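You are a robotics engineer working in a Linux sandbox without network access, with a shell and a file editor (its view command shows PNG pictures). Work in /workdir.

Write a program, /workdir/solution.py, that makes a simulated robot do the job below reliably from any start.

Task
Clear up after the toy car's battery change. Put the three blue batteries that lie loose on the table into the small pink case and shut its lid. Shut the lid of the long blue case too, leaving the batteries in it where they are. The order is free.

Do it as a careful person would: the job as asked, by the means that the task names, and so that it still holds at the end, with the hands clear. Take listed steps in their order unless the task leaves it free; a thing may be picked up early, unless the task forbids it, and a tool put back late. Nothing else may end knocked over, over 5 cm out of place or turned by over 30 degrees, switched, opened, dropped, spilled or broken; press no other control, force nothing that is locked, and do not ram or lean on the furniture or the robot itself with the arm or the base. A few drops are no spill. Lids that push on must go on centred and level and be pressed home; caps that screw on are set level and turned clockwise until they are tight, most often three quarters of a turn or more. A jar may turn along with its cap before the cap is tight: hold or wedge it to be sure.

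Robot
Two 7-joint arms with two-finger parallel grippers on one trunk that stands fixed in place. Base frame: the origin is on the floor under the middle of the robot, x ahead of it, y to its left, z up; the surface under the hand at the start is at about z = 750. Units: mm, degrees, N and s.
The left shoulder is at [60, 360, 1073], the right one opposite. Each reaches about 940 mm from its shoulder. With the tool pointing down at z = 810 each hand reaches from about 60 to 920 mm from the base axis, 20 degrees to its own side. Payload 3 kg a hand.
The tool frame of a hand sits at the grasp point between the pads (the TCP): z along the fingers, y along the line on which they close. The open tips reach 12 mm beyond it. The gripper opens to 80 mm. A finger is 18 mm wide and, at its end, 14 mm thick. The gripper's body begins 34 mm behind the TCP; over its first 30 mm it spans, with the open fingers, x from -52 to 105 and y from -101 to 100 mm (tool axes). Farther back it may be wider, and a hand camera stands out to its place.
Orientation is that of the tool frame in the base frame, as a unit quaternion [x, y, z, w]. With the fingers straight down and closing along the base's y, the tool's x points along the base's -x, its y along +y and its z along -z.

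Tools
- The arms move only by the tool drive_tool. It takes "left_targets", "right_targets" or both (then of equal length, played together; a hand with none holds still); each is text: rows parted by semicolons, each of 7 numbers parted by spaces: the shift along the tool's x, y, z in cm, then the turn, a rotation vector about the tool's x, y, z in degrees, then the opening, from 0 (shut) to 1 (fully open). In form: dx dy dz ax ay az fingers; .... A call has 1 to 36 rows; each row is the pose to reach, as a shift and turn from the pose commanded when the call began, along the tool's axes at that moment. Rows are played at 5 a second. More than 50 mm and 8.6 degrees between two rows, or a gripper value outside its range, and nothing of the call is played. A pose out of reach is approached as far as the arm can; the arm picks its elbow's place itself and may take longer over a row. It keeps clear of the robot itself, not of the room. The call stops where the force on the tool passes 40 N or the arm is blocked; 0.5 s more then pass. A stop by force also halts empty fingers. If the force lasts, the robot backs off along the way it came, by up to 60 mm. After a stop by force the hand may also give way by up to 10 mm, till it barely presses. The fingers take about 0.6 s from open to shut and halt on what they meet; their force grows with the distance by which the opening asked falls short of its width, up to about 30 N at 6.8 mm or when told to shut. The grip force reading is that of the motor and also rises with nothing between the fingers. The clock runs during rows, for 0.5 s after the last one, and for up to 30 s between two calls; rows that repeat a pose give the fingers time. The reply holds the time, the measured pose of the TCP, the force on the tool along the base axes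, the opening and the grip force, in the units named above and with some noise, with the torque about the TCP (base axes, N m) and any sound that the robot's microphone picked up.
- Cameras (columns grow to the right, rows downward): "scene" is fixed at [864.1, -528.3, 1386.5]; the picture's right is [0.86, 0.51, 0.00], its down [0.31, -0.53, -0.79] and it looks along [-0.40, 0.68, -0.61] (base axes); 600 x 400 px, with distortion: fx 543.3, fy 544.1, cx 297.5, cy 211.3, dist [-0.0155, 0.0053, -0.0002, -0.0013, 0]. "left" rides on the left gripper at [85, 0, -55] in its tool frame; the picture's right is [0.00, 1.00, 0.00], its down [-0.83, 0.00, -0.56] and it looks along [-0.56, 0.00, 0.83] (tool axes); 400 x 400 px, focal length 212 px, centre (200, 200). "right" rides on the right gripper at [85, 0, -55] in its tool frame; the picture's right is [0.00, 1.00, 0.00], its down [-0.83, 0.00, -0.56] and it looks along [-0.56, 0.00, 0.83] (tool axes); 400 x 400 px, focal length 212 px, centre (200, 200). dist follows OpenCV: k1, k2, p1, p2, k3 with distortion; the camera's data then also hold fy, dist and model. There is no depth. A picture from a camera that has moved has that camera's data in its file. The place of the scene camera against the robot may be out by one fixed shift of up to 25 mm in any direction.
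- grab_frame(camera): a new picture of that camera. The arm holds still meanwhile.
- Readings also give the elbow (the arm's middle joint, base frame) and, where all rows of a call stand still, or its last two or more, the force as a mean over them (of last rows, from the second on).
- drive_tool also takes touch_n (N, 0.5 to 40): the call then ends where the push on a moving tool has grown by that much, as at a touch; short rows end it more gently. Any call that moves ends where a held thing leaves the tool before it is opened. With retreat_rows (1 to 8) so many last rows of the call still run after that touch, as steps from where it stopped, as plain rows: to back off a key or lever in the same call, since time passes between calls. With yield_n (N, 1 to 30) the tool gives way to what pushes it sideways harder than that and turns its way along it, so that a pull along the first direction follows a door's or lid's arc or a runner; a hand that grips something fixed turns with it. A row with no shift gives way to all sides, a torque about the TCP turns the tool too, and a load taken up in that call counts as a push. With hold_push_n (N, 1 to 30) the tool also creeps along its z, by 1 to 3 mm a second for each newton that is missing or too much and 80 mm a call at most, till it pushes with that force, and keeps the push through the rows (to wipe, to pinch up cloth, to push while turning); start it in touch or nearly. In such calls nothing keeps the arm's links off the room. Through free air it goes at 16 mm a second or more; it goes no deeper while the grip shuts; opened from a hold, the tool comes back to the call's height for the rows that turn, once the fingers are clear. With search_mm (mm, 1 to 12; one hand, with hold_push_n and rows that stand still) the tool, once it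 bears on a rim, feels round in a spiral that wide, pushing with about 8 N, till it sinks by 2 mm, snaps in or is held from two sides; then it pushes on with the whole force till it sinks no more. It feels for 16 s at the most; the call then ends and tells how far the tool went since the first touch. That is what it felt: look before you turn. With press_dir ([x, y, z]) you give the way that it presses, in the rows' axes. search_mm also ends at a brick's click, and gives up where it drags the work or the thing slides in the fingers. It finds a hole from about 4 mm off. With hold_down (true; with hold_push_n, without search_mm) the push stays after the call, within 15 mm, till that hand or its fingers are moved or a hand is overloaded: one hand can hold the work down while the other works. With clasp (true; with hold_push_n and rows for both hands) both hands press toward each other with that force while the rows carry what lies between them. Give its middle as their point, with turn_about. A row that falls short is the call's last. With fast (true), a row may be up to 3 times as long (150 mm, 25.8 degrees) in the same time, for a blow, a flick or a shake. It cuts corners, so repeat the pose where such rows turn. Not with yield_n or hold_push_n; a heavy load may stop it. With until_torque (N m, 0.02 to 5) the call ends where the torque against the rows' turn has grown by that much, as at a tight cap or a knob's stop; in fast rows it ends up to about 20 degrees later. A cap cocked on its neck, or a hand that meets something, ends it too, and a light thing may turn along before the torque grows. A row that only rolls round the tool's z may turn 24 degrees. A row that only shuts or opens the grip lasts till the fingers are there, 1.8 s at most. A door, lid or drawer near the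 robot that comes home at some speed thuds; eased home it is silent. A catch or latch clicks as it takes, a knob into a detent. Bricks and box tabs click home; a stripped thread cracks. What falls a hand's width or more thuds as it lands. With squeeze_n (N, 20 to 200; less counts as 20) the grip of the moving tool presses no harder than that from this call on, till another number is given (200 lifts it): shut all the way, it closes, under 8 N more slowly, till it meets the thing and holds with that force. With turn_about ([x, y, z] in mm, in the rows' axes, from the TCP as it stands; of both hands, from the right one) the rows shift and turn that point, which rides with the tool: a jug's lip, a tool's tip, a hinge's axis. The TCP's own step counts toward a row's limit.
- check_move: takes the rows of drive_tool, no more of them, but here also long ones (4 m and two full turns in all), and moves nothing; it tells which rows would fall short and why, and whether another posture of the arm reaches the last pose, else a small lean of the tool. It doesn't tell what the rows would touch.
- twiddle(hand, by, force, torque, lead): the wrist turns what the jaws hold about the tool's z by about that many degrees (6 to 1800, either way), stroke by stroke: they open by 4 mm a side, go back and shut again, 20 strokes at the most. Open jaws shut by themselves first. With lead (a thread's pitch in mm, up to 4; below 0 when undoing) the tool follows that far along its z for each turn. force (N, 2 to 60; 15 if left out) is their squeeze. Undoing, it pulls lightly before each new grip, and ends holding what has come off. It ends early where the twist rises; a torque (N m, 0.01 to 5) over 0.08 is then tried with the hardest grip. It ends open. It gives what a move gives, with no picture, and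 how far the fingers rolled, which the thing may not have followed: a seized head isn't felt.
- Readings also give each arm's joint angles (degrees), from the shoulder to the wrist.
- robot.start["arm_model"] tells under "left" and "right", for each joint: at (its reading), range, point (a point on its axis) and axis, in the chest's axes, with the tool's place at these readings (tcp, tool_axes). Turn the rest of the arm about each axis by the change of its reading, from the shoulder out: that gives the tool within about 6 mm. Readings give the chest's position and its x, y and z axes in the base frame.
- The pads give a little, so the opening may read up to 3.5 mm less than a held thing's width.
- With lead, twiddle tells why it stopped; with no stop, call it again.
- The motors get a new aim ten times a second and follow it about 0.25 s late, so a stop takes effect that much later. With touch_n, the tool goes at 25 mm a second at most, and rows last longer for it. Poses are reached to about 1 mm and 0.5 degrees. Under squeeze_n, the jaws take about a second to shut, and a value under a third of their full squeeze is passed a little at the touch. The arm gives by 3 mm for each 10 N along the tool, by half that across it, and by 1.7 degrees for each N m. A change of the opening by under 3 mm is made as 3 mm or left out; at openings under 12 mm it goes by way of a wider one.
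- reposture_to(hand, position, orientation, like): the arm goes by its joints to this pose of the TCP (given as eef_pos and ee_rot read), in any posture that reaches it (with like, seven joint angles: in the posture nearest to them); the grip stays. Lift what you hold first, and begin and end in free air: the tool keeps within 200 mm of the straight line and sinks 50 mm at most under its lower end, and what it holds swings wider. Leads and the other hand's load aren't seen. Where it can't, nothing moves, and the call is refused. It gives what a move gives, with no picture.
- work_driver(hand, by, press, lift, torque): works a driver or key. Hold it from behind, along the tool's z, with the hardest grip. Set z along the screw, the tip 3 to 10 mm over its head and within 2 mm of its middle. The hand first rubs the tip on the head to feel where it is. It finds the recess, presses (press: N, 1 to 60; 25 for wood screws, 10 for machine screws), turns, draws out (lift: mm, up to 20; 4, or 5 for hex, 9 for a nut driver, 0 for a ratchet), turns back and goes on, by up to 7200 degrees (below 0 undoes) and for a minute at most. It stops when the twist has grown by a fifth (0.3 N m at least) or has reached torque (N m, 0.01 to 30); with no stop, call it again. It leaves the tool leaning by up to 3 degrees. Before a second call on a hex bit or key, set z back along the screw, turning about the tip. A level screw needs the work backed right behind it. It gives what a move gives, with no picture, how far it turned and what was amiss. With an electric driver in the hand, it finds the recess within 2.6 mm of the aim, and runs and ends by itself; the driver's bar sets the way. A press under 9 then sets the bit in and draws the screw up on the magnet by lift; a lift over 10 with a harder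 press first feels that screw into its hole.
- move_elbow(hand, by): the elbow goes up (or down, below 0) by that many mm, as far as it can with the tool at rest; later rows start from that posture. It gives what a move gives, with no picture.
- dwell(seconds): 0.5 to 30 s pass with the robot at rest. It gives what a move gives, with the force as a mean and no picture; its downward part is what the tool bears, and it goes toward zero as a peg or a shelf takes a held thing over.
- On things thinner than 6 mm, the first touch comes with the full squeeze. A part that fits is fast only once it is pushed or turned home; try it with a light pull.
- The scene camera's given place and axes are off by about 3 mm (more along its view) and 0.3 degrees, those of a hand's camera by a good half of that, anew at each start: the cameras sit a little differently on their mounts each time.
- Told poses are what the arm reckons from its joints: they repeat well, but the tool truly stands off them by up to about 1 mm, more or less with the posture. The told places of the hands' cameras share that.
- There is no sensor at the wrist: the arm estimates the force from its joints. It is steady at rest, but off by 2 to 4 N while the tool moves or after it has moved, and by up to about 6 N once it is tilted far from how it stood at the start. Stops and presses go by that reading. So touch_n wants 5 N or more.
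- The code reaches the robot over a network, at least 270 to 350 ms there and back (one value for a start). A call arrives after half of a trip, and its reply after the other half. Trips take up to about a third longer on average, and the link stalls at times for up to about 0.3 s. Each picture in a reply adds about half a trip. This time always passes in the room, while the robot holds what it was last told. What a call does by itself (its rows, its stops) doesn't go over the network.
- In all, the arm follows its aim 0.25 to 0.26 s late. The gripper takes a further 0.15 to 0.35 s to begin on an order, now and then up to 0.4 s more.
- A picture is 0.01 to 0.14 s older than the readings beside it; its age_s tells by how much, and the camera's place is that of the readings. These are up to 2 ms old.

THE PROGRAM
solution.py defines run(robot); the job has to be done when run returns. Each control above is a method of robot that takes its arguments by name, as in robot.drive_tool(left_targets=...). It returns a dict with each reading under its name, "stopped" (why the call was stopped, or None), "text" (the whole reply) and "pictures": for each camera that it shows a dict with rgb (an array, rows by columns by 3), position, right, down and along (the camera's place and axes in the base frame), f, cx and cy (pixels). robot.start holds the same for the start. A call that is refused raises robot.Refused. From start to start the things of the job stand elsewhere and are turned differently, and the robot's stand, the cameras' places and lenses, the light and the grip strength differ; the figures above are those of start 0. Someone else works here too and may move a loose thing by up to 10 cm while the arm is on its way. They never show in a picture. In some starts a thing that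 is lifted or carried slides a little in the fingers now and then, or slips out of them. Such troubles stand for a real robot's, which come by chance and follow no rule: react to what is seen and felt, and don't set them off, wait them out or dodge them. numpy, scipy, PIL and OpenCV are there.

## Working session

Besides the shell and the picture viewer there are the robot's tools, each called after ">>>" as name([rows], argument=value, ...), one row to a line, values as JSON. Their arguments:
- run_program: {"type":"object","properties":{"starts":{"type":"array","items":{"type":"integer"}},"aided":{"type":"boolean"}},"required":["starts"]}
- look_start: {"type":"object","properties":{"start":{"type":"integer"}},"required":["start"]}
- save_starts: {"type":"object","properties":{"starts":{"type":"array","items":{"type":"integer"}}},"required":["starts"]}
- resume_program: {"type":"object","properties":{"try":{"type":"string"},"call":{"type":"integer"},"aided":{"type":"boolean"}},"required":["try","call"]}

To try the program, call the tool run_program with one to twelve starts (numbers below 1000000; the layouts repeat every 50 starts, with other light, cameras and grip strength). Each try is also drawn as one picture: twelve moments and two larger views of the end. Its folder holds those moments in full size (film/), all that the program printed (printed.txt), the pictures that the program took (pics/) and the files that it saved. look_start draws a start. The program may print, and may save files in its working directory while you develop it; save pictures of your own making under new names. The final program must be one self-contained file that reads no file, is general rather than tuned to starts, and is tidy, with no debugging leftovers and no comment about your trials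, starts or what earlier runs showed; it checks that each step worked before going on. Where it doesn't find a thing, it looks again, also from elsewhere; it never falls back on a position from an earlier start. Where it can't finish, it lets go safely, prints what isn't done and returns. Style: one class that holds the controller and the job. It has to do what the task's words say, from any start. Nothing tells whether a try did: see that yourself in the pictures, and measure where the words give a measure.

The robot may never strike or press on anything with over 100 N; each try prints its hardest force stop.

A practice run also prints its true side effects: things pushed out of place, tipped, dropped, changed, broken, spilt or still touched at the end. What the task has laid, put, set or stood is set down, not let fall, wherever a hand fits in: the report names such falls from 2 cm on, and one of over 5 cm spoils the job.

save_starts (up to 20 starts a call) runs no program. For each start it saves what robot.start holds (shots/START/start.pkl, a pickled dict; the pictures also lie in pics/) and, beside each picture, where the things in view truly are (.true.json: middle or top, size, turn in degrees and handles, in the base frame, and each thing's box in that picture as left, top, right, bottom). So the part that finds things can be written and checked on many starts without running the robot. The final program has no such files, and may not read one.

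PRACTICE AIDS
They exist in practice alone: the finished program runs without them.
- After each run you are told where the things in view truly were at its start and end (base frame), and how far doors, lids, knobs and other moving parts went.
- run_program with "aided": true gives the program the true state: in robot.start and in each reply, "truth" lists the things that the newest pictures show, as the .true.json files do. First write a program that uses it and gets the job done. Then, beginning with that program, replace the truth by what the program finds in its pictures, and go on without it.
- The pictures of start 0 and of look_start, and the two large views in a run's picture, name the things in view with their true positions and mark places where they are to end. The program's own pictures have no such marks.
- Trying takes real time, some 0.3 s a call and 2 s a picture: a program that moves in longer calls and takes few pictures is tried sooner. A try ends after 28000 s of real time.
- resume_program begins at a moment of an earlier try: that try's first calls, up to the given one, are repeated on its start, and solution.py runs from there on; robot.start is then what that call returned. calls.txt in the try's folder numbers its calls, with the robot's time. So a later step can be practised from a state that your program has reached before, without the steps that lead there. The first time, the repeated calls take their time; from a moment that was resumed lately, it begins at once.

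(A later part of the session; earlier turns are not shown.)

```bash
cd /workdir; ls; ls src dev; wc -l src/*; cat src/00_head.py src/10_job.py
```

```text
dev
pics
runs
shots
solution.py
src
start0
dev:
20_see_old.py
a.txt
b.txt
base.py
build.py
calib.py
cam.py
data.py
ds.pkl
held.py
lay.pkl
lg
m1.png
m2.png
m3.png
mont.py
off.py
ov.py
stats.py
tail.py
tbias.py
tplan.py
truth.py
tsee.py

src:
00_head.py
10_job.py
12_plan.py
14_move.py
20_see.py
  115 src/00_head.py
  285 src/10_job.py
  273 src/12_plan.py
  134 src/14_move.py
  312 src/20_see.py
 1119 total
"""Put the three loose batteries into the pink case and shut the lids of both cases.

Things are found by fitting their outlines to the pictures of the hand cameras. Each tool
pose is the cheapest of many candidates that is in reach and keeps the hand clear.

Lengths are in mm and angles in degrees, in the base frame unless said otherwise.
A battery's pose is (x, y, heading of its white end); a case's pose is
(x, y, heading from its middle to its hinge, angle of its lid).
"""
import itertools
from collections import Counter
from functools import partial
from types import SimpleNamespace

import cv2
import numpy as np
from scipy import ndimage, optimize
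from scipy.spatial.transform import Rotation

# The things of the job.
TABLE = 750.0
BATTERY_COUNT = 3
BATTERY_RADIUS, BATTERY_HALF = 7.0, 25.0
WHITE_FROM = 9.0             # where the white end begins, from the battery's middle
CASES = {"pink": SimpleNamespace(length=112.0, width=88.0, height=22.0),
         "blue": SimpleNamespace(length=200.0, width=74.0, height=20.0)}
WALL, CORNER, BEVEL = 4.0, 8.0, 2.0
LID_DEPTH, LID_TAB = 9.0, 6.0
CLUTTER_TOP = TABLE + 65.0   # what else lies on the table is taken to be this high

# The robot. Boxes are pairs of corners in the tool frame, a finger's from the face of its pad.
HANDS = {"left": 1.0, "right": -1.0}
FINGER_BOXES = np.array([[[-9, 0, -8], [9, 14, 12]], [[-10, 4, -18], [10, 18, -8]],
                         [[-10, 8, -34], [10, 27, -18]]], float)
BODY_BOXES = np.array([[[-24, -102, -56], [24, 102, -34]], [[-28, -102, -78], [28, 102, -56]],
                       [[-32, -102, -112], [32, 102, -78]], [[-52, -16, -80], [-28, 16, -45]],
                       [[78, -14, -82], [107, 14, -49]], [[30, -8, -98], [80, 8, -68]],
                       [[-44, -44, -160], [44, 90, -107]]], float)
TIP = FINGER_BOXES[0, 1]
FINGER_SHAPE = np.array([[(0.4, 9.9), (15.3, 9.9), (15.3, -4.6), (0.4, -4.6)],      # (y, z) as it is seen
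                         [(6.6, -4.6), (15.3, -4.6), (32.3, -24.0), (15.0, -24.0)]])
FULL_OPENING = 80.0
CAMERA_PLACE, CAMERA_AXIS = np.array([85.0, 0.0, -55.0]), np.array([-0.56, 0.0, 0.83])
WRIST_BACK, WRIST_ASIDE, WRIST_RADIUS = 207.0, 88.0, 65.0
EASY_STRETCH, FULL_STRETCH = 660.0, 714.0    # from the shoulder to the wrist
EASY_POSTURE = np.array([0.0, 15.0, 0.0, 110.0, 0.0, 60.0, 0.0])
JOINT_MARGIN = 8.0

# Moving. Poses are (x, y, z, yaw, pitch) of the left hand, mirrored for the right.
PARKED = (380, 450, 1120, 0, 0)
SURVEYS = (((560, 260, 1120, 0, 15), (720, 260, 1100, 0, 25), (500, 40, 1120, 0, 15)),
           ((400, 330, 1060, 0, 30), (620, 380, 1060, 0, 10), (700, 120, 1040, 0, 5), (420, 80, 1060, 0, 30)))
TRAVEL_FLOOR = TABLE + 172.0  # between places, the whole hand stays above this
EASY_PITCH = -10.0            # leans the hand away from an open lid in front of it
TOUCH = 6.0
NUDGE, NUDGE_TURN = 40.0, 22.0  # how far the pink case may be moved to bring it within reach
MAX_STEPS, MAX_SETBACKS = 40, 5
RELAY_COST = 3.0              # of setting a battery down in between, to take it better
HARD_COST, MAX_COST = 7.0, 20.0

# Seeing.
MAP_STEP = 2.0
MAP_X, MAP_Y = np.arange(200.0, 1100.0, MAP_STEP), np.arange(-640.0, 640.0, MAP_STEP)
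MAP = np.stack(np.meshgrid(MAP_X, MAP_Y, indexing="ij"), axis=-1)
FINE = 2                      # outlines are fitted on pictures enlarged this many times

UP = np.array([0.0, 0.0, 1.0])


def norm(vectors):
    return np.sqrt(np.einsum("...i,...i", vectors, vectors))


def heading(angle):
    """Level unit vector(s) pointing that many degrees from the base's x."""
    angle = np.radians(angle)
    return np.stack([np.cos(angle), np.sin(angle), np.zeros_like(angle)], axis=-1)


def bearing(vector):
    return np.degrees(np.arctan2(vector[..., 1], vector[..., 0]))


def wrap(angle, period=360.0):
    return (angle + period / 2) % period - period / 2


def ramp(value, low, high):
    """0 up to low, 1 from high on, linear between."""
    return np.clip((value - low) / (high - low), 0.0, 1.0)


def lifted(points, height):
    """The x and y of the points, at that height."""
    return np.concatenate([points[..., :2], np.broadcast_to(height, points.shape[:-1])[..., None]], axis=-1)


def combinations(*choices):
    """Every combination of the choices, as one array for each of them."""
    return [column.ravel() for column in np.meshgrid(*choices, indexing="ij")]


def tool_turn(yaw, pitch, roll=0.0):
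    """Rotation(s) of a tool that points down with its -x towards yaw, then pitches and rolls."""
    angles = np.stack(np.broadcast_arrays(yaw, np.add(roll, 0.0) * -1, np.add(pitch, 180.0)), axis=-1)
    return Rotation.from_euler("ZXY", angles, degrees=True).as_matrix()


def box_points(box, spacing=np.inf):
    """Points on the faces of a box, at most that far apart; by default only its corners."""
    lines = [np.linspace(low, high, 2 + int((high - low) / spacing)) for low, high in box.T]
    points = np.column_stack(combinations(*lines))
    return points[(points[:, None] == box).any(axis=(1, 2))]


class BatteryTidier:
    """The job and the controller that does it. A step that fails raises RuntimeError."""

    def __init__(self, robot):
        self.robot = robot
        self.readings = robot.start
        self.arms = {hand: self.read_arm(robot.start, hand) for hand in HANDS}
        self.openings = dict.fromkeys(HANDS, FULL_OPENING)
        self.hands_out = set(HANDS)
        self.hand_points = self.sample_hand()
        self.wood = {}                            # the table's colour in each camera
        self.mounts = {}                          # how far each camera sits off its told place
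        self.cases = dict.fromkeys(CASES)         # poses; None while unknown
        self.latched, self.fetched = set(), False
        self.loose, self.packed = [], []          # poses of the batteries
        self.grip = None                          # how a battery sits in a hand
        self.clutter = np.full(MAP.shape[:2], np.inf)
        self.surveys = 0
        self.misses = []                          # plans that did not work out

    # ------------------------------------------------------------------ the job

    def do_job(self):
        setbacks = Counter()
        for _ in range(MAX_STEPS):
            steps = [step for step in self.open_steps() if setbacks[step[0]] < MAX_SETBACKS]
            if not steps:
                break
            if not self.attempt(*steps[0]):
                setbacks[steps[0][0]] += 1
        if self.grip:
            self.attempt("put the battery back on the table", partial(self.put_down, self.plan_staging))
        for hand in sorted(self.hands_out):
            self.attempt(f"withdraw the {hand} hand", partial(self.park, hand))
        undone = [f"the {name} case is not shut" for name in CASES if name not in self.latched]
        if len(self.packed) < BATTERY_COUNT:
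            undone.append(f"only {len(self.packed)} of {BATTERY_COUNT} batteries are in the pink case")
        print("Not done: " + "; ".join(undone) if undone else "Done: batteries packed, both lids shut.")

    def open_steps(self):
        """The steps that are due and possible now, the most urgent first."""
        lacking = len(self.packed) < BATTERY_COUNT
        known = [name for name, pose in self.cases.items() if pose is not None]
        if len(known) < len(CASES) or (lacking and not self.loose and not self.grip):
            yield "find the things", self.survey
        if self.grip:
            if "pink" in known:
                yield "put the battery down", partial(self.put_down, self.plan_delivery)
            return
        # The blue lid comes first: shut, it is out of the way and guards its batteries.
        if "blue" in known and "blue" not in self.latched:
            yield "shut the blue case", partial(self.shut, "blue")
        if "pink" in known and lacking and self.loose:
            yield f"pick up battery {len(self.packed) + 1}", self.pick_up
        if "pink" in known and not lacking and "pink" not in self.latched:
            yield "shut the pink case", partial(self.shut, "pink")

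    def attempt(self, name, step):
        try:
            step()
        except (RuntimeError, self.robot.Refused) as trouble:
            print(f"Could not {name}: {trouble}")
            return False
        return True

    def survey(self):
        """Look over the whole table with both hands, from other places than last time."""
        views = []
        for hand, side in HANDS.items():
            poses = SURVEYS[self.surveys % len(SURVEYS)]
            for x, y, z, yaw, pitch in poses:
                self.travel(hand, np.array([x, side * y, z], float), tool_turn(side * yaw, pitch))
                views.append(self.look(hand))
            if hand not in self.mounts:
                self.calibrate(hand, views[-len(poses):])
        self.surveys += 1
        for name in CASES:
            self.cases[name] = self.find_case(name, views, 0.0 if name in self.latched else 90.0)
        self.clutter = self.find_clutter(views)
        self.loose = []
        self.note_batteries(views)
        missing = [f"the {name} case" for name, pose in self.cases.items() if pose is None]
        if not missing and len(self.loose) + bool(self.grip) + len(self.packed) != BATTERY_COUNT:
            self.seek_case("pink")
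        if len(self.packed) < BATTERY_COUNT and not self.loose and not self.grip:
            missing.append("a loose battery")
        if missing:
            raise RuntimeError("no sight of " + " or ".join(missing))

    def pick_up(self):
        costs = self.packing_costs(self.cases["pink"])
        least = min(costs.values())
        if least > HARD_COST and not self.fetched and not self.packed:
            return self.fetch_case()
        if least >= MAX_COST:
            raise RuntimeError("neither hand could lay it in the case")
        plan = self.close_in(partial(self.plan_pick, {hand: costs[hand] - least for hand in HANDS}), self.sight_battery)
        hand, battery = plan.hand, plan.anchor
        if self.lower(hand, plan.path[0], plan.turn) > 2.5:
            self.miss(plan, "the fingers met something above the table")
        point, turn = self.pose(hand)
        self.set_fingers(hand, 0.0)
        if abs(self.width(hand) - plan.width) > 4.0:
            self.set_fingers(hand, plan.opening)
            self.miss(plan, "the fingers did not close on the battery")
        # The pads centre the battery and turn it square to themselves.
        axis = heading(battery[2]) @ turn * ([0, 1, 0] if plan.width > BATTERY_HALF else [1, 0, 1])
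        middle = (lifted(battery, self.floor_at(battery) + BATTERY_RADIUS) - point) @ turn * [1, 0, 1]
        self.grip = SimpleNamespace(hand=hand, width=plan.width, middle=middle, axis=axis / norm(axis))
        self.loose = [other for other in self.loose if other is not battery]
        self.rise(hand)

    def put_down(self, make_plan):
        plan = self.close_in(make_plan, self.sight_place)
        hand, count = plan.hand, len(self.packed)
        short = self.lower(hand, plan.path[0] - 2 * UP, plan.turn) - 2
        if short + plan.drop > 16.0:
            self.miss(plan, "the battery or a finger came to rest too high")
        eased = self.pose(hand)[0] + 2.5 * UP
        self.drive(hand, [eased, eased + plan.path[1] - plan.path[0]], step=4.0)
        self.grip = None
        self.set_fingers(hand, self.width(hand) + 6.0)
        self.rise(hand)
        view = self.look(hand)
        if not plan.case:
            self.note_batteries([view], plan.anchor)
            return
        self.packed = []
        if self.sight_case("pink", view) is not None:
            self.note_batteries([view], plan.anchor)
        if len(self.packed) != count + 1:
            self.seek_case("pink")
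        if len(self.packed) <= count:
            raise RuntimeError("it is not to be seen in the case")

    def fetch_case(self):
        """Bring the pink case within better reach."""
        plan = self.close_in(self.plan_fetching, lambda plan: self.sight_case("pink", self.look(plan.hand)))
        hand = plan.hand
        if self.lower(hand, plan.path[0], plan.turn) > 2.5:
            self.miss(plan, "the fingers met the top of the lid")
        self.set_fingers(hand, 0.0)
        self.fetched = self.width(hand) > 1.0
        if self.fetched:
            twist = Rotation.from_euler("z", wrap(plan.goal[2] - plan.anchor[2]), degrees=True).as_matrix()
            self.drive(hand, [plan.path[1]], twist @ plan.turn, step=4.0, touch_n=2 * TOUCH)
            self.cases["pink"] = plan.goal
        self.set_fingers(hand, plan.opening)
        self.seek_case("pink")
        if not self.fetched:
            self.miss(plan, "the fingers did not close on the lid")

    def shut(self, name):
        """Sweep the lid over with shut fingers, then press it straight down till it latches."""
        plan = self.close_in(partial(self.plan_shutting, name),
                             lambda plan: self.sight_case(name, self.look(plan.hand)))
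        if name == "pink" and len(self.packed) < BATTERY_COUNT:
            raise RuntimeError("not all batteries are to be seen in it")
        hand, home = plan.hand, plan.path[-1]
        if self.lower(hand, plan.path[0], plan.turn) > 3.0:
            self.miss(plan, "the fingers met something behind the lid")
        self.drive(hand, plan.path[1:-1], touch_n=2 * TOUCH)
        swept, clicked = norm(self.pose(hand)[0] - plan.path[-2]) < 5.0, False
        for force in (15.0, 28.0):
            if swept and not clicked:
                self.drive(hand, [home - UP * force / 2.5], step=2.0, touch_n=force)
                clicked = "click" in str(self.readings.get("heard"))
                self.drive(hand, [plan.path[-2]])
        self.rise(hand)
        self.cases[name] = np.append(self.cases[name][:3], 0.0 if swept else 60.0)
        self.seek_case(name)
        if not clicked or self.cases[name][3] > 15.0:
            self.miss(plan, "the lid has not latched")
        self.latched.add(name)

    def close_in(self, make_plan, sight):
        """Bring a hand close above its work, looking twice on the way; returns the plan."""
        for _ in range(5):
            plan = make_plan()
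            self.travel(plan.hand, plan.hover, plan.turn, plan.joints)
            if not self.follow(plan, sight(plan)):
                continue
            halfway = lifted(plan.path[0], min(plan.path[0][2] + 65.0, plan.hover[2]))
            self.openings[plan.hand] = 0.0 if self.grip else plan.opening
            if self.lower(plan.hand, halfway, plan.turn) > 3.0:
                self.miss(plan, "the hand met something on its way down")
            if self.follow(plan, sight(plan)):
                return plan
        raise RuntimeError("things are not where they were last seen")

    @staticmethod
    def follow(plan, pose):
        """Shift a plan to where its thing is now seen; False if it has to be made anew."""
        if pose is None:
            return False
        twist = wrap(pose[2] - plan.anchor[2])
        if norm(pose[:2] - plan.anchor[:2]) > 7.0 or abs(twist) > 7.0:
            return False
        turn = Rotation.from_euler("z", twist, degrees=True).as_matrix()
        plan.path = lifted(pose, 0.0) + (plan.path - lifted(plan.anchor, 0.0)) @ turn.T
        plan.turn, plan.anchor = turn @ plan.turn, pose
        return True

    def miss(self, plan, reason):
        """Back away from a plan that failed and keep later plans from repeating it."""
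        self.misses.append(plan)
        self.rise(plan.hand)
        raise RuntimeError(reason)

    # ------------------------------------------------------------------ keeping track of things

    def sight_battery(self, plan):
        """The pose of the battery that the hand is after; None if it or a case has moved."""
        view = self.look(plan.hand)
        self.note_batteries([view], plan.anchor)
        battery = min(self.loose, key=lambda pose: norm(pose[:2] - plan.anchor[:2]), default=None)
        if battery is None or norm(battery[:2] - plan.anchor[:2]) > BATTERY_HALF:
            self.note_batteries([self.look_at(plan.anchor, TABLE + 260)], plan.anchor)
            return None
        for name, pose in self.cases.items():
            if norm(pose[:2] - battery[:2]) < 300 and self.case_is_gone(name, view):
                self.seek_case(name)
                return None
        return battery

    def sight_place(self, plan):
        """The pose of the place for the held battery; None if things have changed since the plan."""
        view = self.look(plan.hand)
        count = len(self.loose) + len(self.packed)
        pose = self.sight_case(plan.case, view) if plan.case else plan.anchor
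        if pose is None:
            return None
        self.note_batteries([view], plan.path[0], radius=70.0)
        slid = norm(self.grip.middle - plan.middle) > 3.0
        return None if slid or len(self.loose) + len(self.packed) > count else pose

    def sight_case(self, name, view):
        """The pose of a case in the view; None if it took a look from elsewhere to find it."""
        pose = self.refit_case(name, [view], self.cases[name])
        if pose is None:
            self.seek_case(name)
        else:
            self.cases[name] = pose
        return pose

    def seek_case(self, name):
        """Look at a case from above, following it if it has moved, and count what is packed."""
        pose, height = self.cases[name], TABLE + 200
        for _ in range(4):
            views = [self.look_at(pose, height, facing=pose[2])]
            found = self.refit_case(name, views, pose)
            if found is not None:
                self.cases[name] = found
                if name == "pink" and found[3] > 60:
                    self.packed = []
                    self.note_batteries(views, found)
                return
            found = self.find_case(name, views, pose[3], near=pose)
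            pose, height = (pose, height + 60) if found is None else (found, TABLE + 200)
        self.cases[name] = None
        raise RuntimeError(f"the {name} case is lost from sight")

    def note_batteries(self, views, near=None, radius=160.0):
        """Bring the lists of batteries up to date; one that was loose at near must show again."""
        if near is not None:
            self.loose = [pose for pose in self.loose if norm(pose[:2] - near[:2]) > 10]
        found = self.find_batteries(views, near, radius)

        def others(poses):
            return [pose for pose in poses if not found or self.battery_gap(pose, np.array(found)).min() > -4]

        self.loose = others(self.loose) + [pose for pose in found if not self.within("pink", pose)]
        self.packed = others(self.packed) + [pose for pose in found if self.within("pink", pose)]

    def within(self, name, points):
        """Whether points lie over the base of a case."""
        pose, case = self.cases[name], CASES[name]
        if pose is None:
            return np.zeros(points.shape[:-1], bool)
        (foot, axes), _ = self.case_frames(name, pose)
        return (abs((lifted(points, TABLE) - foot) @ axes[:2].T) < [case.length / 2, case.width / 2]).all(axis=-1)

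    def floor_at(self, pose):
        return TABLE + WALL * self.within("pink", pose)
```

```bash
cd /workdir; cat src/12_plan.py
```

```text
    # ------------------------------------------------------------------ planning

    def packing_costs(self, pose):
        """For each hand the cost of packing a well-held battery with the pink case at that pose."""
        plans = [self.plan_packing(SimpleNamespace(hand=hand, width=2 * BATTERY_RADIUS, middle=np.array([0, 0, 8.0]),
                                                   axis=tool_turn(0.0, EASY_PITCH)[0]), pose) for hand in HANDS]
        return {hand: plan.cost if plan else MAX_COST for hand, plan in zip(HANDS, plans)}

    def plan_pick(self, onward):
        """The best grasp on any loose battery; onward is each hand's extra cost of packing it."""
        return self.cheapest([self.plan_grasp(battery, onward) for battery in self.loose],
                             "no loose battery can be reached")

    def plan_grasp(self, battery, onward):
        """Grasp across the battery, also askew, or by its ends; best so that it can go straight to the case."""
        flip, skew, pitch, roll, shift, room = combinations(
            (0, 180), (0, 12, -12, 25, -25, 38, -38, 90), np.arange(-30, 51, 10), (0, 5, -5), (0, 8, -8), (9, 5))
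        by_ends = skew == 90
        cos, sin, _ = heading(np.where(by_ends, 0, skew)).T
        width = 2 * np.where(by_ends, BATTERY_HALF, BATTERY_RADIUS)
        opening = (width + 2 * TIP[0] * abs(sin)) / cos + 2 * room
        turn = tool_turn(battery[2] + flip + skew, pitch, roll)
        grasp = lifted(battery, 0.0) + np.outer(shift, heading(battery[2])) - turn[:, :, 2] * (TIP[2] - 5)
        point = lifted(grasp, self.floor_at(battery) + 1.8 + self.tip_reach(turn, opening, -UP))
        cost = (np.where(by_ends, 1.5 + abs(shift) * MAX_COST, (skew / 25) ** 2) + abs(roll) / 8
                + abs(shift) / 12 + (9 - room) / 6 + abs(pitch - EASY_PITCH) / 40)
        direct = np.where(by_ends | (pitch > 10), np.inf, abs(pitch - EASY_PITCH) / 40)
        hands = {hand: np.minimum(direct + onward[hand], RELAY_COST) for hand in HANDS}
        return self.choose(hands, [self.obstacles(without=battery)], dict(anchor=battery),
                           path=point[:, None], turn=turn, opening=opening, cost=cost, width=width)

    def plan_delivery(self):
        return self.plan_packing(self.grip, self.cases["pink"]) or self.plan_staging()

    def plan_packing(self, grip, pose):
        """Lay the battery square to the hinge of the pink case at that pose; None if the grip cannot.

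        The case is filled from its far end: a battery that is not the last shoves the others
        up, to leave the fingers room for the next.
        """
        if grip.width > BATTERY_HALF:
            return None
        (foot, axes), _ = self.case_frames("pink", pose)
        filled = [lifted(other, TABLE) - foot for other in self.packed] or [foot - self.arms[grip.hand].points[0]]
        onward = axes[0] * np.copysign(1.0, np.sum(filled, axis=0) @ axes[0])
        along, back = combinations(np.arange(-25.0, 26.0, 2.5), (-8.0, -4.0, 0.0, 6.0))
        spots = foot + np.outer(along, onward) + np.outer(back, axes[1]) + WALL * UP
        shoves, cost = np.zeros_like(spots), np.zeros(len(spots))
        if not self.packed:
            cost = np.where(along < 7, np.inf, (25 - along) / 12)
        elif len(self.packed) < BATTERY_COUNT - 1:
            aslant = sum(abs(heading(other[2]) @ onward) * 2 * (BATTERY_HALF - BATTERY_RADIUS) for other in self.packed)
            shoves = np.outer(np.maximum(8.0 - max(aslant - 12.0, 0.0) - along, 0.0), onward)
        scenes = [self.obstacles({"pink": pose}, hollow=True, touch=touch) for touch in (2.5, None)]
        return self.plan_laying(grip, spots, shoves, cost, pose[2] + np.arange(-16, 17, 8), scenes,
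                                dict(anchor=pose, case="pink"))

    def plan_staging(self):
        """Lay the battery on a free patch of the table where either hand can take it well."""
        spots = lifted(np.column_stack(combinations(np.arange(420.0, 700.0, 40), np.arange(-160.0, 241.0, 40))), TABLE)
        obstacles = self.obstacles()
        room = np.min([self.gap(spots, box) for box in obstacles] + [self.clutter_gap(spots)], axis=0)
        cost = norm(spots - [520, 0, TABLE]) / 200 + 4 * (1 - ramp(room, 40, 130))
        best = np.argsort(cost)[:10]
        plan = self.plan_laying(self.grip, spots[best], np.zeros((10, 3)), cost[best], np.arange(-180, 180, 30),
                                [obstacles], dict(case=None))
        plan = self.cheapest([plan], "there is no free place for the battery")
        plan.anchor = lifted(plan.spot, 0.0)
        return plan

    def plan_laying(self, grip, spots, shoves, spot_costs, yaws, scenes, facts):
        """Lower a held battery over one of the spots till it, or else a finger, meets the floor."""
        index, yaw, pitch, roll = combinations(
            np.arange(len(spots)), yaws, np.arange(-30, 51, 5), np.arange(-24, 25, 6))
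        turn = tool_turn(yaw, pitch, roll)
        middle, axis = turn @ grip.middle, turn @ grip.axis
        hang = BATTERY_RADIUS * norm(axis[:, :2]) + BATTERY_HALF * abs(axis[:, 2]) - middle[:, 2]
        depth = np.maximum(hang, self.tip_reach(turn, grip.width, -UP))
        drop = depth + middle[:, 2] - BATTERY_RADIUS
        point = spots[index] - lifted(middle, -depth)
        cost = spot_costs[index] + drop / 6 + abs(roll) / 12 + abs(yaw - np.median(yaws)) / np.ptp(yaws)
        cost[drop > 12.0] = np.inf
        laid = np.column_stack([spots[index, :2], bearing(axis)])
        for other in self.packed:
            cost[self.battery_gap(other, laid) < 3.0] = np.inf
        return self.choose({grip.hand: 0.0}, scenes, dict(facts, middle=grip.middle), grip,
                           path=np.stack([point, point + shoves[index]], axis=1), turn=turn,
                           opening=np.full(len(turn), grip.width), cost=cost, drop=drop, spot=spots[index])

    def plan_fetching(self):
        """Take the pink case by the top of its lid and slide it a little, to where packing is easiest."""
        pose, goals = self.cases["pink"], []
        for arm, twist, share in itertools.product(self.arms.values(), (0, -NUDGE_TURN, NUDGE_TURN), (1.0, 0.5)):
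            way = arm.points[0, :2] - pose[:2]
            goal = pose + [*(way / norm(way) * NUDGE * share), twist, 0.0]
            rim = self.case_model("pink", goal)["pink"][0]
            if min(self.clutter_gap(rim).min(), *(self.gap(rim, box).min() for box in self.obstacles({"pink": None}))) > 3:
                goals.append(SimpleNamespace(pose=goal, cost=min(self.packing_costs(goal).values()) + abs(twist) / 50))
        goal = self.cheapest(goals, "there is no room to move it").pose
        flip, pitch, roll, along = combinations((0, 180), np.arange(-30, 46, 15), (0, 8, -8), (0, 25, -25))
        turn, path = tool_turn(pose[2] + 90 + flip, pitch, roll), []
        for place in (pose, goal):
            _, (hinge, axes) = self.case_frames("pink", place)
            path.append(hinge + np.outer(along, axes[0]) + [0, CASES["pink"].width - 4, LID_DEPTH / 2] @ axes)
        plan = self.choose(dict.fromkeys(HANDS, 0.0), [self.obstacles()], dict(anchor=pose, goal=goal),
                           path=np.stack(path, axis=1), turn=turn, opening=np.full(len(turn), 34.0),
                           cost=abs(pitch) / 40 + abs(roll) / 6 + abs(along) / 40)
        return self.cheapest([plan], "its lid cannot be reached")

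    def plan_shutting(self, name):
        """A path of the fingertips from behind the lid, round the hinge, and down onto its front."""
        pose, case = self.cases[name], CASES[name]
        skew, pitch, along = combinations(np.arange(-180, 180, 30), (0, -10, -20, 10, 20, 30), (0, 0.15, -0.15, 0.3, -0.3))
        turn = tool_turn(pose[2] + skew, pitch)
        angles = np.append(np.linspace(max(pose[3], 12.0), 12.0, 8), 0.0)
        path, scenes = [], []
        for angle in angles:
            _, (hinge, axes) = self.case_frames(name, [*pose[:3], angle])
            standoff = LID_DEPTH + self.tip_reach(turn, 0.0, -axes[2])
            radius = 0.77 * case.width - TIP[2] * turn[:, :, 2] @ axes[1]
            place = np.column_stack([along * case.length, radius, standoff])
            if not path:
                path.append(hinge + (place + [0, 0, 18]) @ axes)
                scenes.append(self.obstacles())
            path.append(hinge + place @ axes)
            scenes.append(self.obstacles({name: [*pose[:3], angle]}, lid_touch=name))
        path[-2] = lifted(path[-1], path[-2][:, 2])
        cost = abs(pitch) / 25 + abs(along) * 4 + abs(wrap(skew, 180)) / 120
        plan = self.choose(dict.fromkeys(HANDS, 0.0), scenes, dict(anchor=pose), path=np.stack(path, axis=1),
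                           turn=turn, opening=np.zeros(len(turn)), cost=cost)
        return self.cheapest([plan], "its lid cannot be reached")

    def plan_look(self, target, height, facing=None):
        """A tool pose at that height whose camera is aimed at a place on the table."""
        yaw, pitch = combinations(np.arange(-180, 180, 20), (-10, 5, 20, 34))
        turn = tool_turn(yaw + (facing or 0.0), pitch)
        camera, sight = turn @ CAMERA_PLACE, turn @ CAMERA_AXIS
        reach = (TABLE - height - camera[:, 2]) / sight[:, 2]
        point = lifted(target, TABLE) - sight * reach[:, None] - camera
        cost = abs(pitch - 20) / 20 + (abs(yaw) / 60 if facing is not None else 0.0)
        plan = self.choose(dict.fromkeys(HANDS, 0.0), [[]], {}, path=point[:, None], turn=turn,
                           opening=np.zeros(len(turn)), cost=cost)
        return self.cheapest([plan], "the place is too far to look at")

    @staticmethod
    def cheapest(plans, complaint):
        plans = [plan for plan in plans if plan]
        if not plans:
            raise RuntimeError(complaint)
        return min(plans, key=lambda plan: plan.cost)

    def choose(self, hands, scenes, facts, grip=None, **options):
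        """The cheapest option that a hand can reach and that is clear, as a plan; or None.

        Each option has a path of the TCP, a turn, an opening and a cost; hands maps the hands
        to their extra costs, and scenes lists the obstacles for each point of the path.
        """
        path, turn = options["path"], options["turn"]
        repeat = sum(2 * np.exp(-(norm(path[:, 0] - miss.path[0]) / 8) ** 2 - (norm(norm(turn - miss.turn)) / 0.4) ** 2)
                     for miss in self.misses)
        best, limit = None, MAX_COST
        for hand, extra in hands.items():
            wrist = self.wrist_places(hand, path, turn)
            stretch = norm(wrist - self.arms[hand].points[0]).max(axis=1)
            costs = (options["cost"] + extra + repeat + 0.4 * (hand not in self.hands_out)
                     + np.where(stretch > FULL_STRETCH, np.inf, 3 * ramp(stretch, EASY_STRETCH, FULL_STRETCH) ** 2))
            for batch in np.array_split(np.argsort(costs), 1 + path[..., 0].size // 150):
                batch = batch[costs[batch] < limit]
                if not len(batch):
                    break
                points = self.tool_points(options["opening"][batch], grip) @ turn[batch].transpose(0, 2, 1)
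                hover = lifted(path[batch, 0], np.maximum(path[batch, 0, 2], TRAVEL_FLOOR - points[..., 2].min(axis=1)))
                costs[batch] += np.max([self.crowding(points + path[batch, k, None], wrist[batch, k], scene)
                                        for k, scene in enumerate(scenes)], axis=0)
                batch, hover = batch[costs[batch] < limit], hover[costs[batch] < limit]
                if not len(batch):
                    continue
                joints, awkward = self.postures(hand, [hover, path[batch, 0], path[batch, -1]], turn[batch])
                costs[batch] += awkward
                k = costs[batch].argmin()
                if costs[batch[k]] < limit:
                    best = SimpleNamespace(hand=hand, hover=hover[k], joints=joints[k], **facts,
                                           **{key: values[batch[k]] for key, values in options.items()})
                    best.cost = limit = costs[batch[k]]
        return best

    # ------------------------------------------------------------------ clearance

    @staticmethod
    def sample_hand():
        """Points on the shut hand, and for each the finger that it is on: +1, -1 or 0 for none."""
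        def shell(boxes, spacing):
            points = np.vstack([box_points(box, spacing) for box in boxes])
            return points[~((points[:, None] > boxes[:, 0] - [0, 0, 1]) & (points[:, None] < boxes[:, 1])).all(-1).any(-1)]

        finger, body = shell(FINGER_BOXES, 6.5), shell(BODY_BOXES, 17.0)
        return (np.vstack([finger, finger * [1, -1, 1], body]),
                np.repeat([1.0, -1.0, 0.0], [len(finger), len(finger), len(body)]))

    def tool_points(self, openings, grip=None):
        """For each opening the points of the hand in the tool frame, then those of what it holds."""
        points, finger = self.hand_points
        points = points + np.multiply.outer(np.outer(openings / 2, finger), [0.0, 1.0, 0.0])
        if grip is None:
            return points
        load = self.battery_rings(grip.middle, grip.axis, np.linspace(-1, 1, 5) * BATTERY_HALF).reshape(-1, 3)
        return np.concatenate([points, np.tile(load, (len(points), 1, 1))], axis=1)

    @staticmethod
    def tip_reach(turn, opening, direction):
        """How far the fingertips stand out beyond the TCP in a direction."""
        x, y, z = (direction @ turn).T
        return TIP[0] * abs(x) + (TIP[1] + opening / 2) * abs(y) + TIP[2] * z

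    def obstacles(self, poses=(), without=None, hollow=False, touch=None, lid_touch=None):
        """Boxes round the cases, their lids and the batteries; poses overrides those of the cases.

        A box's touch is the cost of fingers on it, None if they must keep off. They are free to
        touch the lid that lid_touch names. With hollow the pink case is four walls, and with touch
        also the batteries in it.
        """
        def box(origin, axes, low, high, touch=None):
            return SimpleNamespace(middle=origin + np.add(low, high) / 2 @ axes, axes=axes,
                                   half=np.subtract(high, low) / 2, touch=touch)

        boxes = []
        for name, pose in {**self.cases, **dict(poses)}.items():
            if pose is None:
                continue
            case, (base, lid) = CASES[name], self.case_frames(name, pose)
            x, y, z = case.length / 2, case.width / 2, case.height
            boxes.append(box(*lid, [-x, 0, 0], [x, case.width + LID_TAB, LID_DEPTH], 0.0 if name == lid_touch else None))
            if hollow and name == "pink":
                boxes += [box(*base, [-x, at, -z], [x, at + WALL, z]) for at in (-y, y - WALL)]
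                boxes += [box(*base, [at, -y, -z], [at + WALL, y, z]) for at in (-x, x - WALL)]
            else:
                boxes.append(box(*base, [-x, -y, -z], [x, y, z]))
        half = np.array([BATTERY_HALF, BATTERY_RADIUS, BATTERY_RADIUS])
        for batteries, cost in ((self.loose, None), (self.packed if touch else [], touch)):
            boxes += [box(lifted(pose, self.floor_at(pose) + BATTERY_RADIUS),
                          np.array([heading(pose[2]), heading(pose[2] + 90), UP]), -half, half, cost)
                      for pose in batteries if pose is not without]
        return boxes

    @staticmethod
    def gap(points, box):
        """Distance of points from a box, negative inside it."""
        beyond = abs((points - box.middle) @ box.axes.T) - box.half
        return norm(np.maximum(beyond, 0.0)) + np.minimum(np.maximum.reduce(np.moveaxis(beyond, -1, 0).copy()), 0.0)

    def clutter_gap(self, points):
        cells = np.clip((points[..., :2] - MAP[0, 0]) // MAP_STEP, 0, np.array(MAP.shape[:2]) - 1).astype(int)
        return np.maximum(self.clutter[cells[..., 0], cells[..., 1]], points[..., 2] - CLUTTER_TOP)

    def crowding(self, points, wrists, obstacles):
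        """Cost of each posed hand for being near to things, infinite where it would hit one."""
        points = np.concatenate([points, wrists[:, None]], axis=1)
        finger, padding = np.zeros(points.shape[1], bool), np.zeros(points.shape[1])
        sides = self.hand_points[1]
        finger[:len(sides)], padding[:len(sides)], padding[-1] = sides != 0, 3.0 * (sides == 0), WRIST_RADIUS
        cost = 3 * ramp(-(self.clutter_gap(points) - padding).min(axis=1), -10.0, 30.0)
        gaps = [(points[..., 2] - padding)[:, padding > 0].min(axis=1) - TABLE]
        low, high = points.min(axis=0), points.max(axis=0)
        for box in obstacles:
            near = self.gap((low + high) / 2, box) - norm(high - low) / 2 - padding < 20.0
            near &= low[:, 2] - padding < box.middle[2] + box.half @ abs(box.axes[:, 2]) + 20.0
            gap = self.gap(points[:, near], box) - padding[near]
            if box.touch is not None:
                cost += box.touch * ramp(-gap[:, finger[near]].min(axis=1, initial=np.inf), -3.0, 7.0)
                gap = gap[:, ~finger[near]]
            gaps.append(gap.min(axis=1, initial=np.inf))
        return cost + np.where(np.min(gaps, axis=0) < 1.0, np.inf, 2.5 * np.exp(-np.abs(gaps) / 4).sum(axis=0))
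```

```bash
cd /workdir; cat src/14_move.py; cat dev/tail.py dev/build.py dev/lg
```

```text
    # ------------------------------------------------------------------ kinematics

    @staticmethod
    def read_arm(start, hand):
        """An arm's joint axes, limits and tool pose at the start, in the base frame."""
        model = {key: np.array(value, float) for key, value in start["arm_model"][hand].items()}
        chest, axes = np.array(start["chest position"]), np.array(start["chest axes"])
        return SimpleNamespace(
            at=model["at"], low=model["range"][:, 0] + JOINT_MARGIN, high=model["range"][:, 1] - JOINT_MARGIN,
            points=chest + model["point"] @ axes, axes=model["axis"] @ axes / norm(model["axis"])[:, None],
            tcp=chest + model["tcp"] @ axes, turn=Rotation.from_matrix((model["tool_axes"] @ axes).T).as_matrix())

    def wrist_places(self, hand, path, turn):
        """Where the wrist is along each path, if it is swung towards the shoulder."""
        axis = turn[:, None, :, 2]
        on_axis = path - WRIST_BACK * axis
        aside = self.arms[hand].points[0] - on_axis
        aside -= axis * (aside * axis).sum(axis=-1, keepdims=True)
        return on_axis + WRIST_ASIDE * aside / norm(aside)[..., None]

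    @staticmethod
    def forward(arm, joints):
        """TCP, tool turn and Jacobian (per radian, lengths in units of 300 mm) for rows of joints."""
        turn, shift = np.tile(np.eye(3), (len(joints), 1, 1)), np.zeros((len(joints), 3))
        points, axes = [], []
        for point, axis, change in zip(arm.points, arm.axes, (joints - arm.at).T):
            points.append(turn @ point + shift)
            axes.append(turn @ axis)
            turn = turn @ Rotation.from_rotvec(np.outer(change, axis), degrees=True).as_matrix()
            shift = points[-1] - turn @ point
        tcp = turn @ arm.tcp + shift
        jacobian = np.concatenate([np.cross(axes, tcp - np.array(points)) / 300, axes], axis=-1)
        return tcp, turn @ arm.turn, jacobian.transpose(1, 2, 0)

    @staticmethod
    def joint_step(jacobian, error):
        across = jacobian.transpose(0, 2, 1)
        return (across @ np.linalg.solve(jacobian @ across + 1e-3 * np.eye(6), error[..., None]))[..., 0]

    def postures(self, hand, stations, turn):
        """Joints at the first station, and the cost of reaching all in order: infinite if impossible."""
        arm = self.arms[hand]
        joints = np.tile(EASY_POSTURE, (len(turn), 1))
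        joints[:, 0] = bearing(stations[0] - arm.points[0]) * np.sign(arm.axes[0, 2])
        rest = self.forward(arm, joints)[1].transpose(0, 2, 1) @ turn
        twist = np.degrees(np.arctan2(rest[:, 1, 0] - rest[:, 0, 1], rest[:, 0, 0] + rest[:, 1, 1]))
        middle = (arm.low[6] + arm.high[6]) / 2
        joints[:, 6] = middle + wrap(twist * np.sign(arm.axes[6] @ arm.turn[:, 2]) - middle)
        solved, costs = [], []
        for points in stations:
            for _ in range(40):
                joints = np.clip(joints, arm.low, arm.high)
                tcp, now, jacobian = self.forward(arm, joints)
                error = np.hstack([(points - tcp) / 300, Rotation.from_matrix(turn @ now.transpose(0, 2, 1)).as_rotvec()])
                if norm(error).max() < 1e-3:
                    break
                step = self.joint_step(jacobian, error)
                blocked = np.where(step > 0, joints >= arm.high, joints <= arm.low)
                step = self.joint_step(jacobian * ~blocked[:, None], error)
                joints = joints + np.degrees(step / np.maximum(1.0, abs(step).max(axis=1, keepdims=True) / 0.3))
            room = np.minimum(joints - arm.low, arm.high - joints).min(axis=1)
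            solved.append(joints)
            costs.append(np.where(norm(error) > 3e-3, np.inf, 1 - ramp(room, 0, 15) + abs(joints[:, [2, 4]]).sum(axis=1) / 150))
        return solved[0], np.max(costs, axis=0)

    # ------------------------------------------------------------------ moving

    def pose(self, hand):
        return np.array(self.readings[f"{hand}_eef_pos"]), Rotation.from_quat(self.readings[f"{hand}_ee_rot"]).as_matrix()

    def width(self, hand):
        return self.readings[f"{hand}_grip_width"]

    def take_reply(self, reply):
        self.readings = reply
        if self.grip and self.width(self.grip.hand) < BATTERY_RADIUS:
            self.grip, self.loose = None, []
            raise RuntimeError("the battery slipped out of the fingers")

    def drive(self, hand, points, turn=None, step=30.0, **options):
        """Move the TCP straight from point to point, taking on the turn on the way to the first."""
        start, axes = self.pose(hand)
        twist = np.zeros(3) if turn is None else Rotation.from_matrix(axes.T @ turn).as_rotvec(degrees=True)
        rows, last = [], np.zeros(6)
        for point in points:
            goal = np.concatenate([(point - start) @ axes / 10, twist])
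            count = 1 + int(max(norm((goal - last)[:3]) * 10 / step, norm((goal - last)[3:]) / 6.0))
            rows += list(np.linspace(last, goal, count + 1)[1:])
            last = goal
        fingers = self.openings[hand] / FULL_OPENING
        text = "; ".join(" ".join(f"{value:.3f}" for value in (*row, fingers)) for row in rows)
        self.take_reply(self.robot.drive_tool(**{f"{hand}_targets": text}, **options))

    def set_fingers(self, hand, opening):
        self.openings[hand] = min(opening, FULL_OPENING)
        self.drive(hand, [self.pose(hand)[0]] * 2)

    def lower(self, hand, point, turn):
        """Come down on a point, slowly at the end, until a touch; returns the distance left."""
        height = 0.7 * max(self.pose(hand)[0][2] - point[2], 0.0)
        levels = [height, *np.linspace(min(height, 17.5), 0.0, 8)]
        self.drive(hand, [point + UP * level for level in levels], turn, step=12.0, touch_n=TOUCH)
        return norm(self.pose(hand)[0] - point)

    def rise(self, hand):
        """Lift the hand straight up to where it can travel."""
        point, turn = self.pose(hand)
        grip = self.grip if self.grip and self.grip.hand == hand else None
        lack = TRAVEL_FLOOR - point[2] - (self.tool_points(np.array([self.width(hand)]), grip)[0] @ turn[2]).min()
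        if lack > 8.0:
            self.drive(hand, [point + UP * min(level, lack) for level in (5.0, 15.0, 30.0, lack)], step=20.0)

    def travel(self, hand, point, turn, joints=None):
        """Bring a hand to a pose high over the table, with the other one out of the way."""
        for other in self.hands_out - {hand}:
            self.park(other)
        self.hands_out.add(hand)
        self.swing(hand, point, turn, joints)

    def park(self, hand):
        x, y, z, yaw, pitch = PARKED
        self.swing(hand, np.array([x, HANDS[hand] * y, z], float), tool_turn(HANDS[hand] * yaw, pitch))
        self.hands_out.discard(hand)

    def swing(self, hand, point, turn, joints=None):
        self.rise(hand)
        if joints is None:
            joints = self.postures(hand, [point[None]], turn[None])[0][0]
        self.take_reply(self.robot.reposture_to(
            hand=hand, position=point.tolist(), orientation=Rotation.from_matrix(turn).as_quat().tolist(),
            like=joints.tolist()))
        if norm(self.pose(hand)[0] - point) > 10.0:
            raise RuntimeError(f"the {hand} hand did not get to its place")



import pickle, time, traceback
np.set_printoptions(precision=1, suppress=True, linewidth=250)
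def ypr(T):
    y,r,p=Rotation.from_matrix(T).as_euler('ZXY',degrees=True); return np.array([y,wrap(p-180),-r]).round()
class Spy:
    def __init__(s, robot, owner):
        s.r=robot; s.o=owner; s.Refused=robot.Refused; s.start=robot.start; s.n=0
    def __getattr__(s, name):
        def call(**kw):
            s.n+=1
            r=getattr(s.r,name)(**kw); o=s.o
            if name=='grab_frame':
                r['state']={k:v for k,v in o.readings.items() if k not in('pictures','truth')}
                r['cam']=kw['camera']; r['n']=s.n; r['grip']=pickle.loads(pickle.dumps(o.grip)); r['cases']=dict(o.cases); o.pics.append(r)
                o.truth=r.get('truth') or []
                o.say('#%d pic%d'%(s.n,len(o.pics)-1),kw['camera'])
            else:
                h=kw.get('hand') or ('left' if 'left_targets' in kw else 'right')
                ex={k:v for k,v in r.items() if not k.startswith(('left_','right_','chest','truth','pictures','text','stopped','time_s')) and 'allow a turn' not in k}
                o.say('#%d'%s.n,name[:5],h[0],r['time_s'],r[h+'_eef_pos'],ypr(Rotation.from_quat(r[h+'_ee_rot']).as_matrix()),'F',r[h+'_force'],'w',r[h+'_grip_width'],'J',np.round(r[h+'_joint angles']).astype(int),(r['stopped'] or '')[:90],ex or '')
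            return r
        return call
class Dev(BatteryTidier):
    def __init__(s, robot):
        s.f=open('log.txt','w'); s.pics=[]; s.truth=[]
        if 'arm_model' not in robot.start:
            robot.start=dict(robot.start,arm_model=ARM_MODEL)
        super().__init__(Spy(robot,s))
    def say(s,*a): print(*a,file=s.f,flush=True)
    def attempt(s,name,step):
        s.say('==',name)
        def wrapped():
            try: step()
            except Exception as e: s.say('!!',name,repr(e)); raise
        return super().attempt(name,wrapped)
    def travel(s,hand,point,turn,joints=None):
        s.say('  travel',hand,point,ypr(turn),joints); super().travel(hand,point,turn,joints)
    def close_in(s,make,sight):
        def mk():
            t=time.process_time(); p=make(); s.say('  PLAN',p.hand,p.path[0],ypr(p.turn),'cost %.1f open %.0f'%(p.cost,p.opening),'drop %.1f'%getattr(p,'drop',0),getattr(p,'case',''),'cpu %.1f'%(time.process_time()-t)); return p
        return super().close_in(mk,sight)
    def calibrate(s,h,v):
        super().calibrate(h,v); s.say('   mount',h,s.mounts[h])
    def tcase(s,name):
        t=[t for t in s.truth if t['name']==name+' case' and 'centre' in t]; l=[t for t in s.truth if t['name']==name+' case lid']
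        return np.array([*t[0]['centre'][:2],wrap(t[0]['yaw']+90),l[0]['now'] if l else -1]) if t else None
    def fit_note(s,tag,name,views,p):
        s.say('   ',tag,name,p,'true',s.tcase(name),'match %.2f'%s.case_match(name,views,p) if p is not None else '')
    def refit_case(s,name,views,last):
        p=super().refit_case(name,views,last); s.fit_note('refit',name,views,p)
        if p is None: s.fit_note('  raw',name,views,s.fit_case(name,views,last))
        return p
    def find_case(s,name,views,lid,near=None):
        p=super().find_case(name,views,lid,near); s.fit_note('find',name,views,p); return p
    def is_battery(s,views,parts,packed):
        s.last_quality=(9,9); o=super().is_battery(views,parts,packed); s.q.append('%.2f/%.2f'%s.last_quality+('' if o else 'x')); return o
    def note_batteries(s,views,near=None,**k):
        s.q=[]; super().note_batteries(views,near,**k)
        s.say('    loose',*s.loose,'packed',*s.packed,*s.q,'true',*[np.array([*t['centre'],t.get('yaw',0),t.get('tilt',0)]).astype(int) for t in s.truth if t['name']=='toy car battery'])
    def track_grip(s,view,point,turn):
        m=s.grip.middle; super().track_grip(view,point,turn)
        t=[t for t in s.truth if t['name']=='toy car battery' and norm(np.array(t['centre'])-point)<40]
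        s.say('    grip',m,'slide',s.last_slide,'tilt %.0f'%np.degrees(np.arcsin((turn@s.grip.axis)[2])),*([] if not t else ['true',(t[0]['centre']-point)@turn,t[0].get('tilt')]))
def run(robot):
    d=Dev(robot)
    try: d.do_job()
    except Exception: d.say(traceback.format_exc()); print(traceback.format_exc()[-600:])
    pickle.dump(d.pics,open('pics.pkl','wb'))
import sys,glob
src=''.join(open(f).read() for f in sorted(glob.glob('/workdir/src/*.py')))
if __name__=='__main__':
    if len(sys.argv)>1: src+=open('/workdir/dev/'+sys.argv[1]).read()
    open('/workdir/solution.py','w').write(src); print(len(src.splitlines()),'lines')
#!/bin/bash
# lg run pattern before after
f=/workdir/runs/$1/log.txt
sed 's/ J \[[^]]*\]//; s/stopped in row \([0-9]*\).*/STOP\1/; s/  */ /g; s/\. / /g; s/\.\]/]/g' $f | grep -v '^ travel' | grep -E -B${3:-0} -A${4:-0} "$2" | cut -c1-${W:-210}
```

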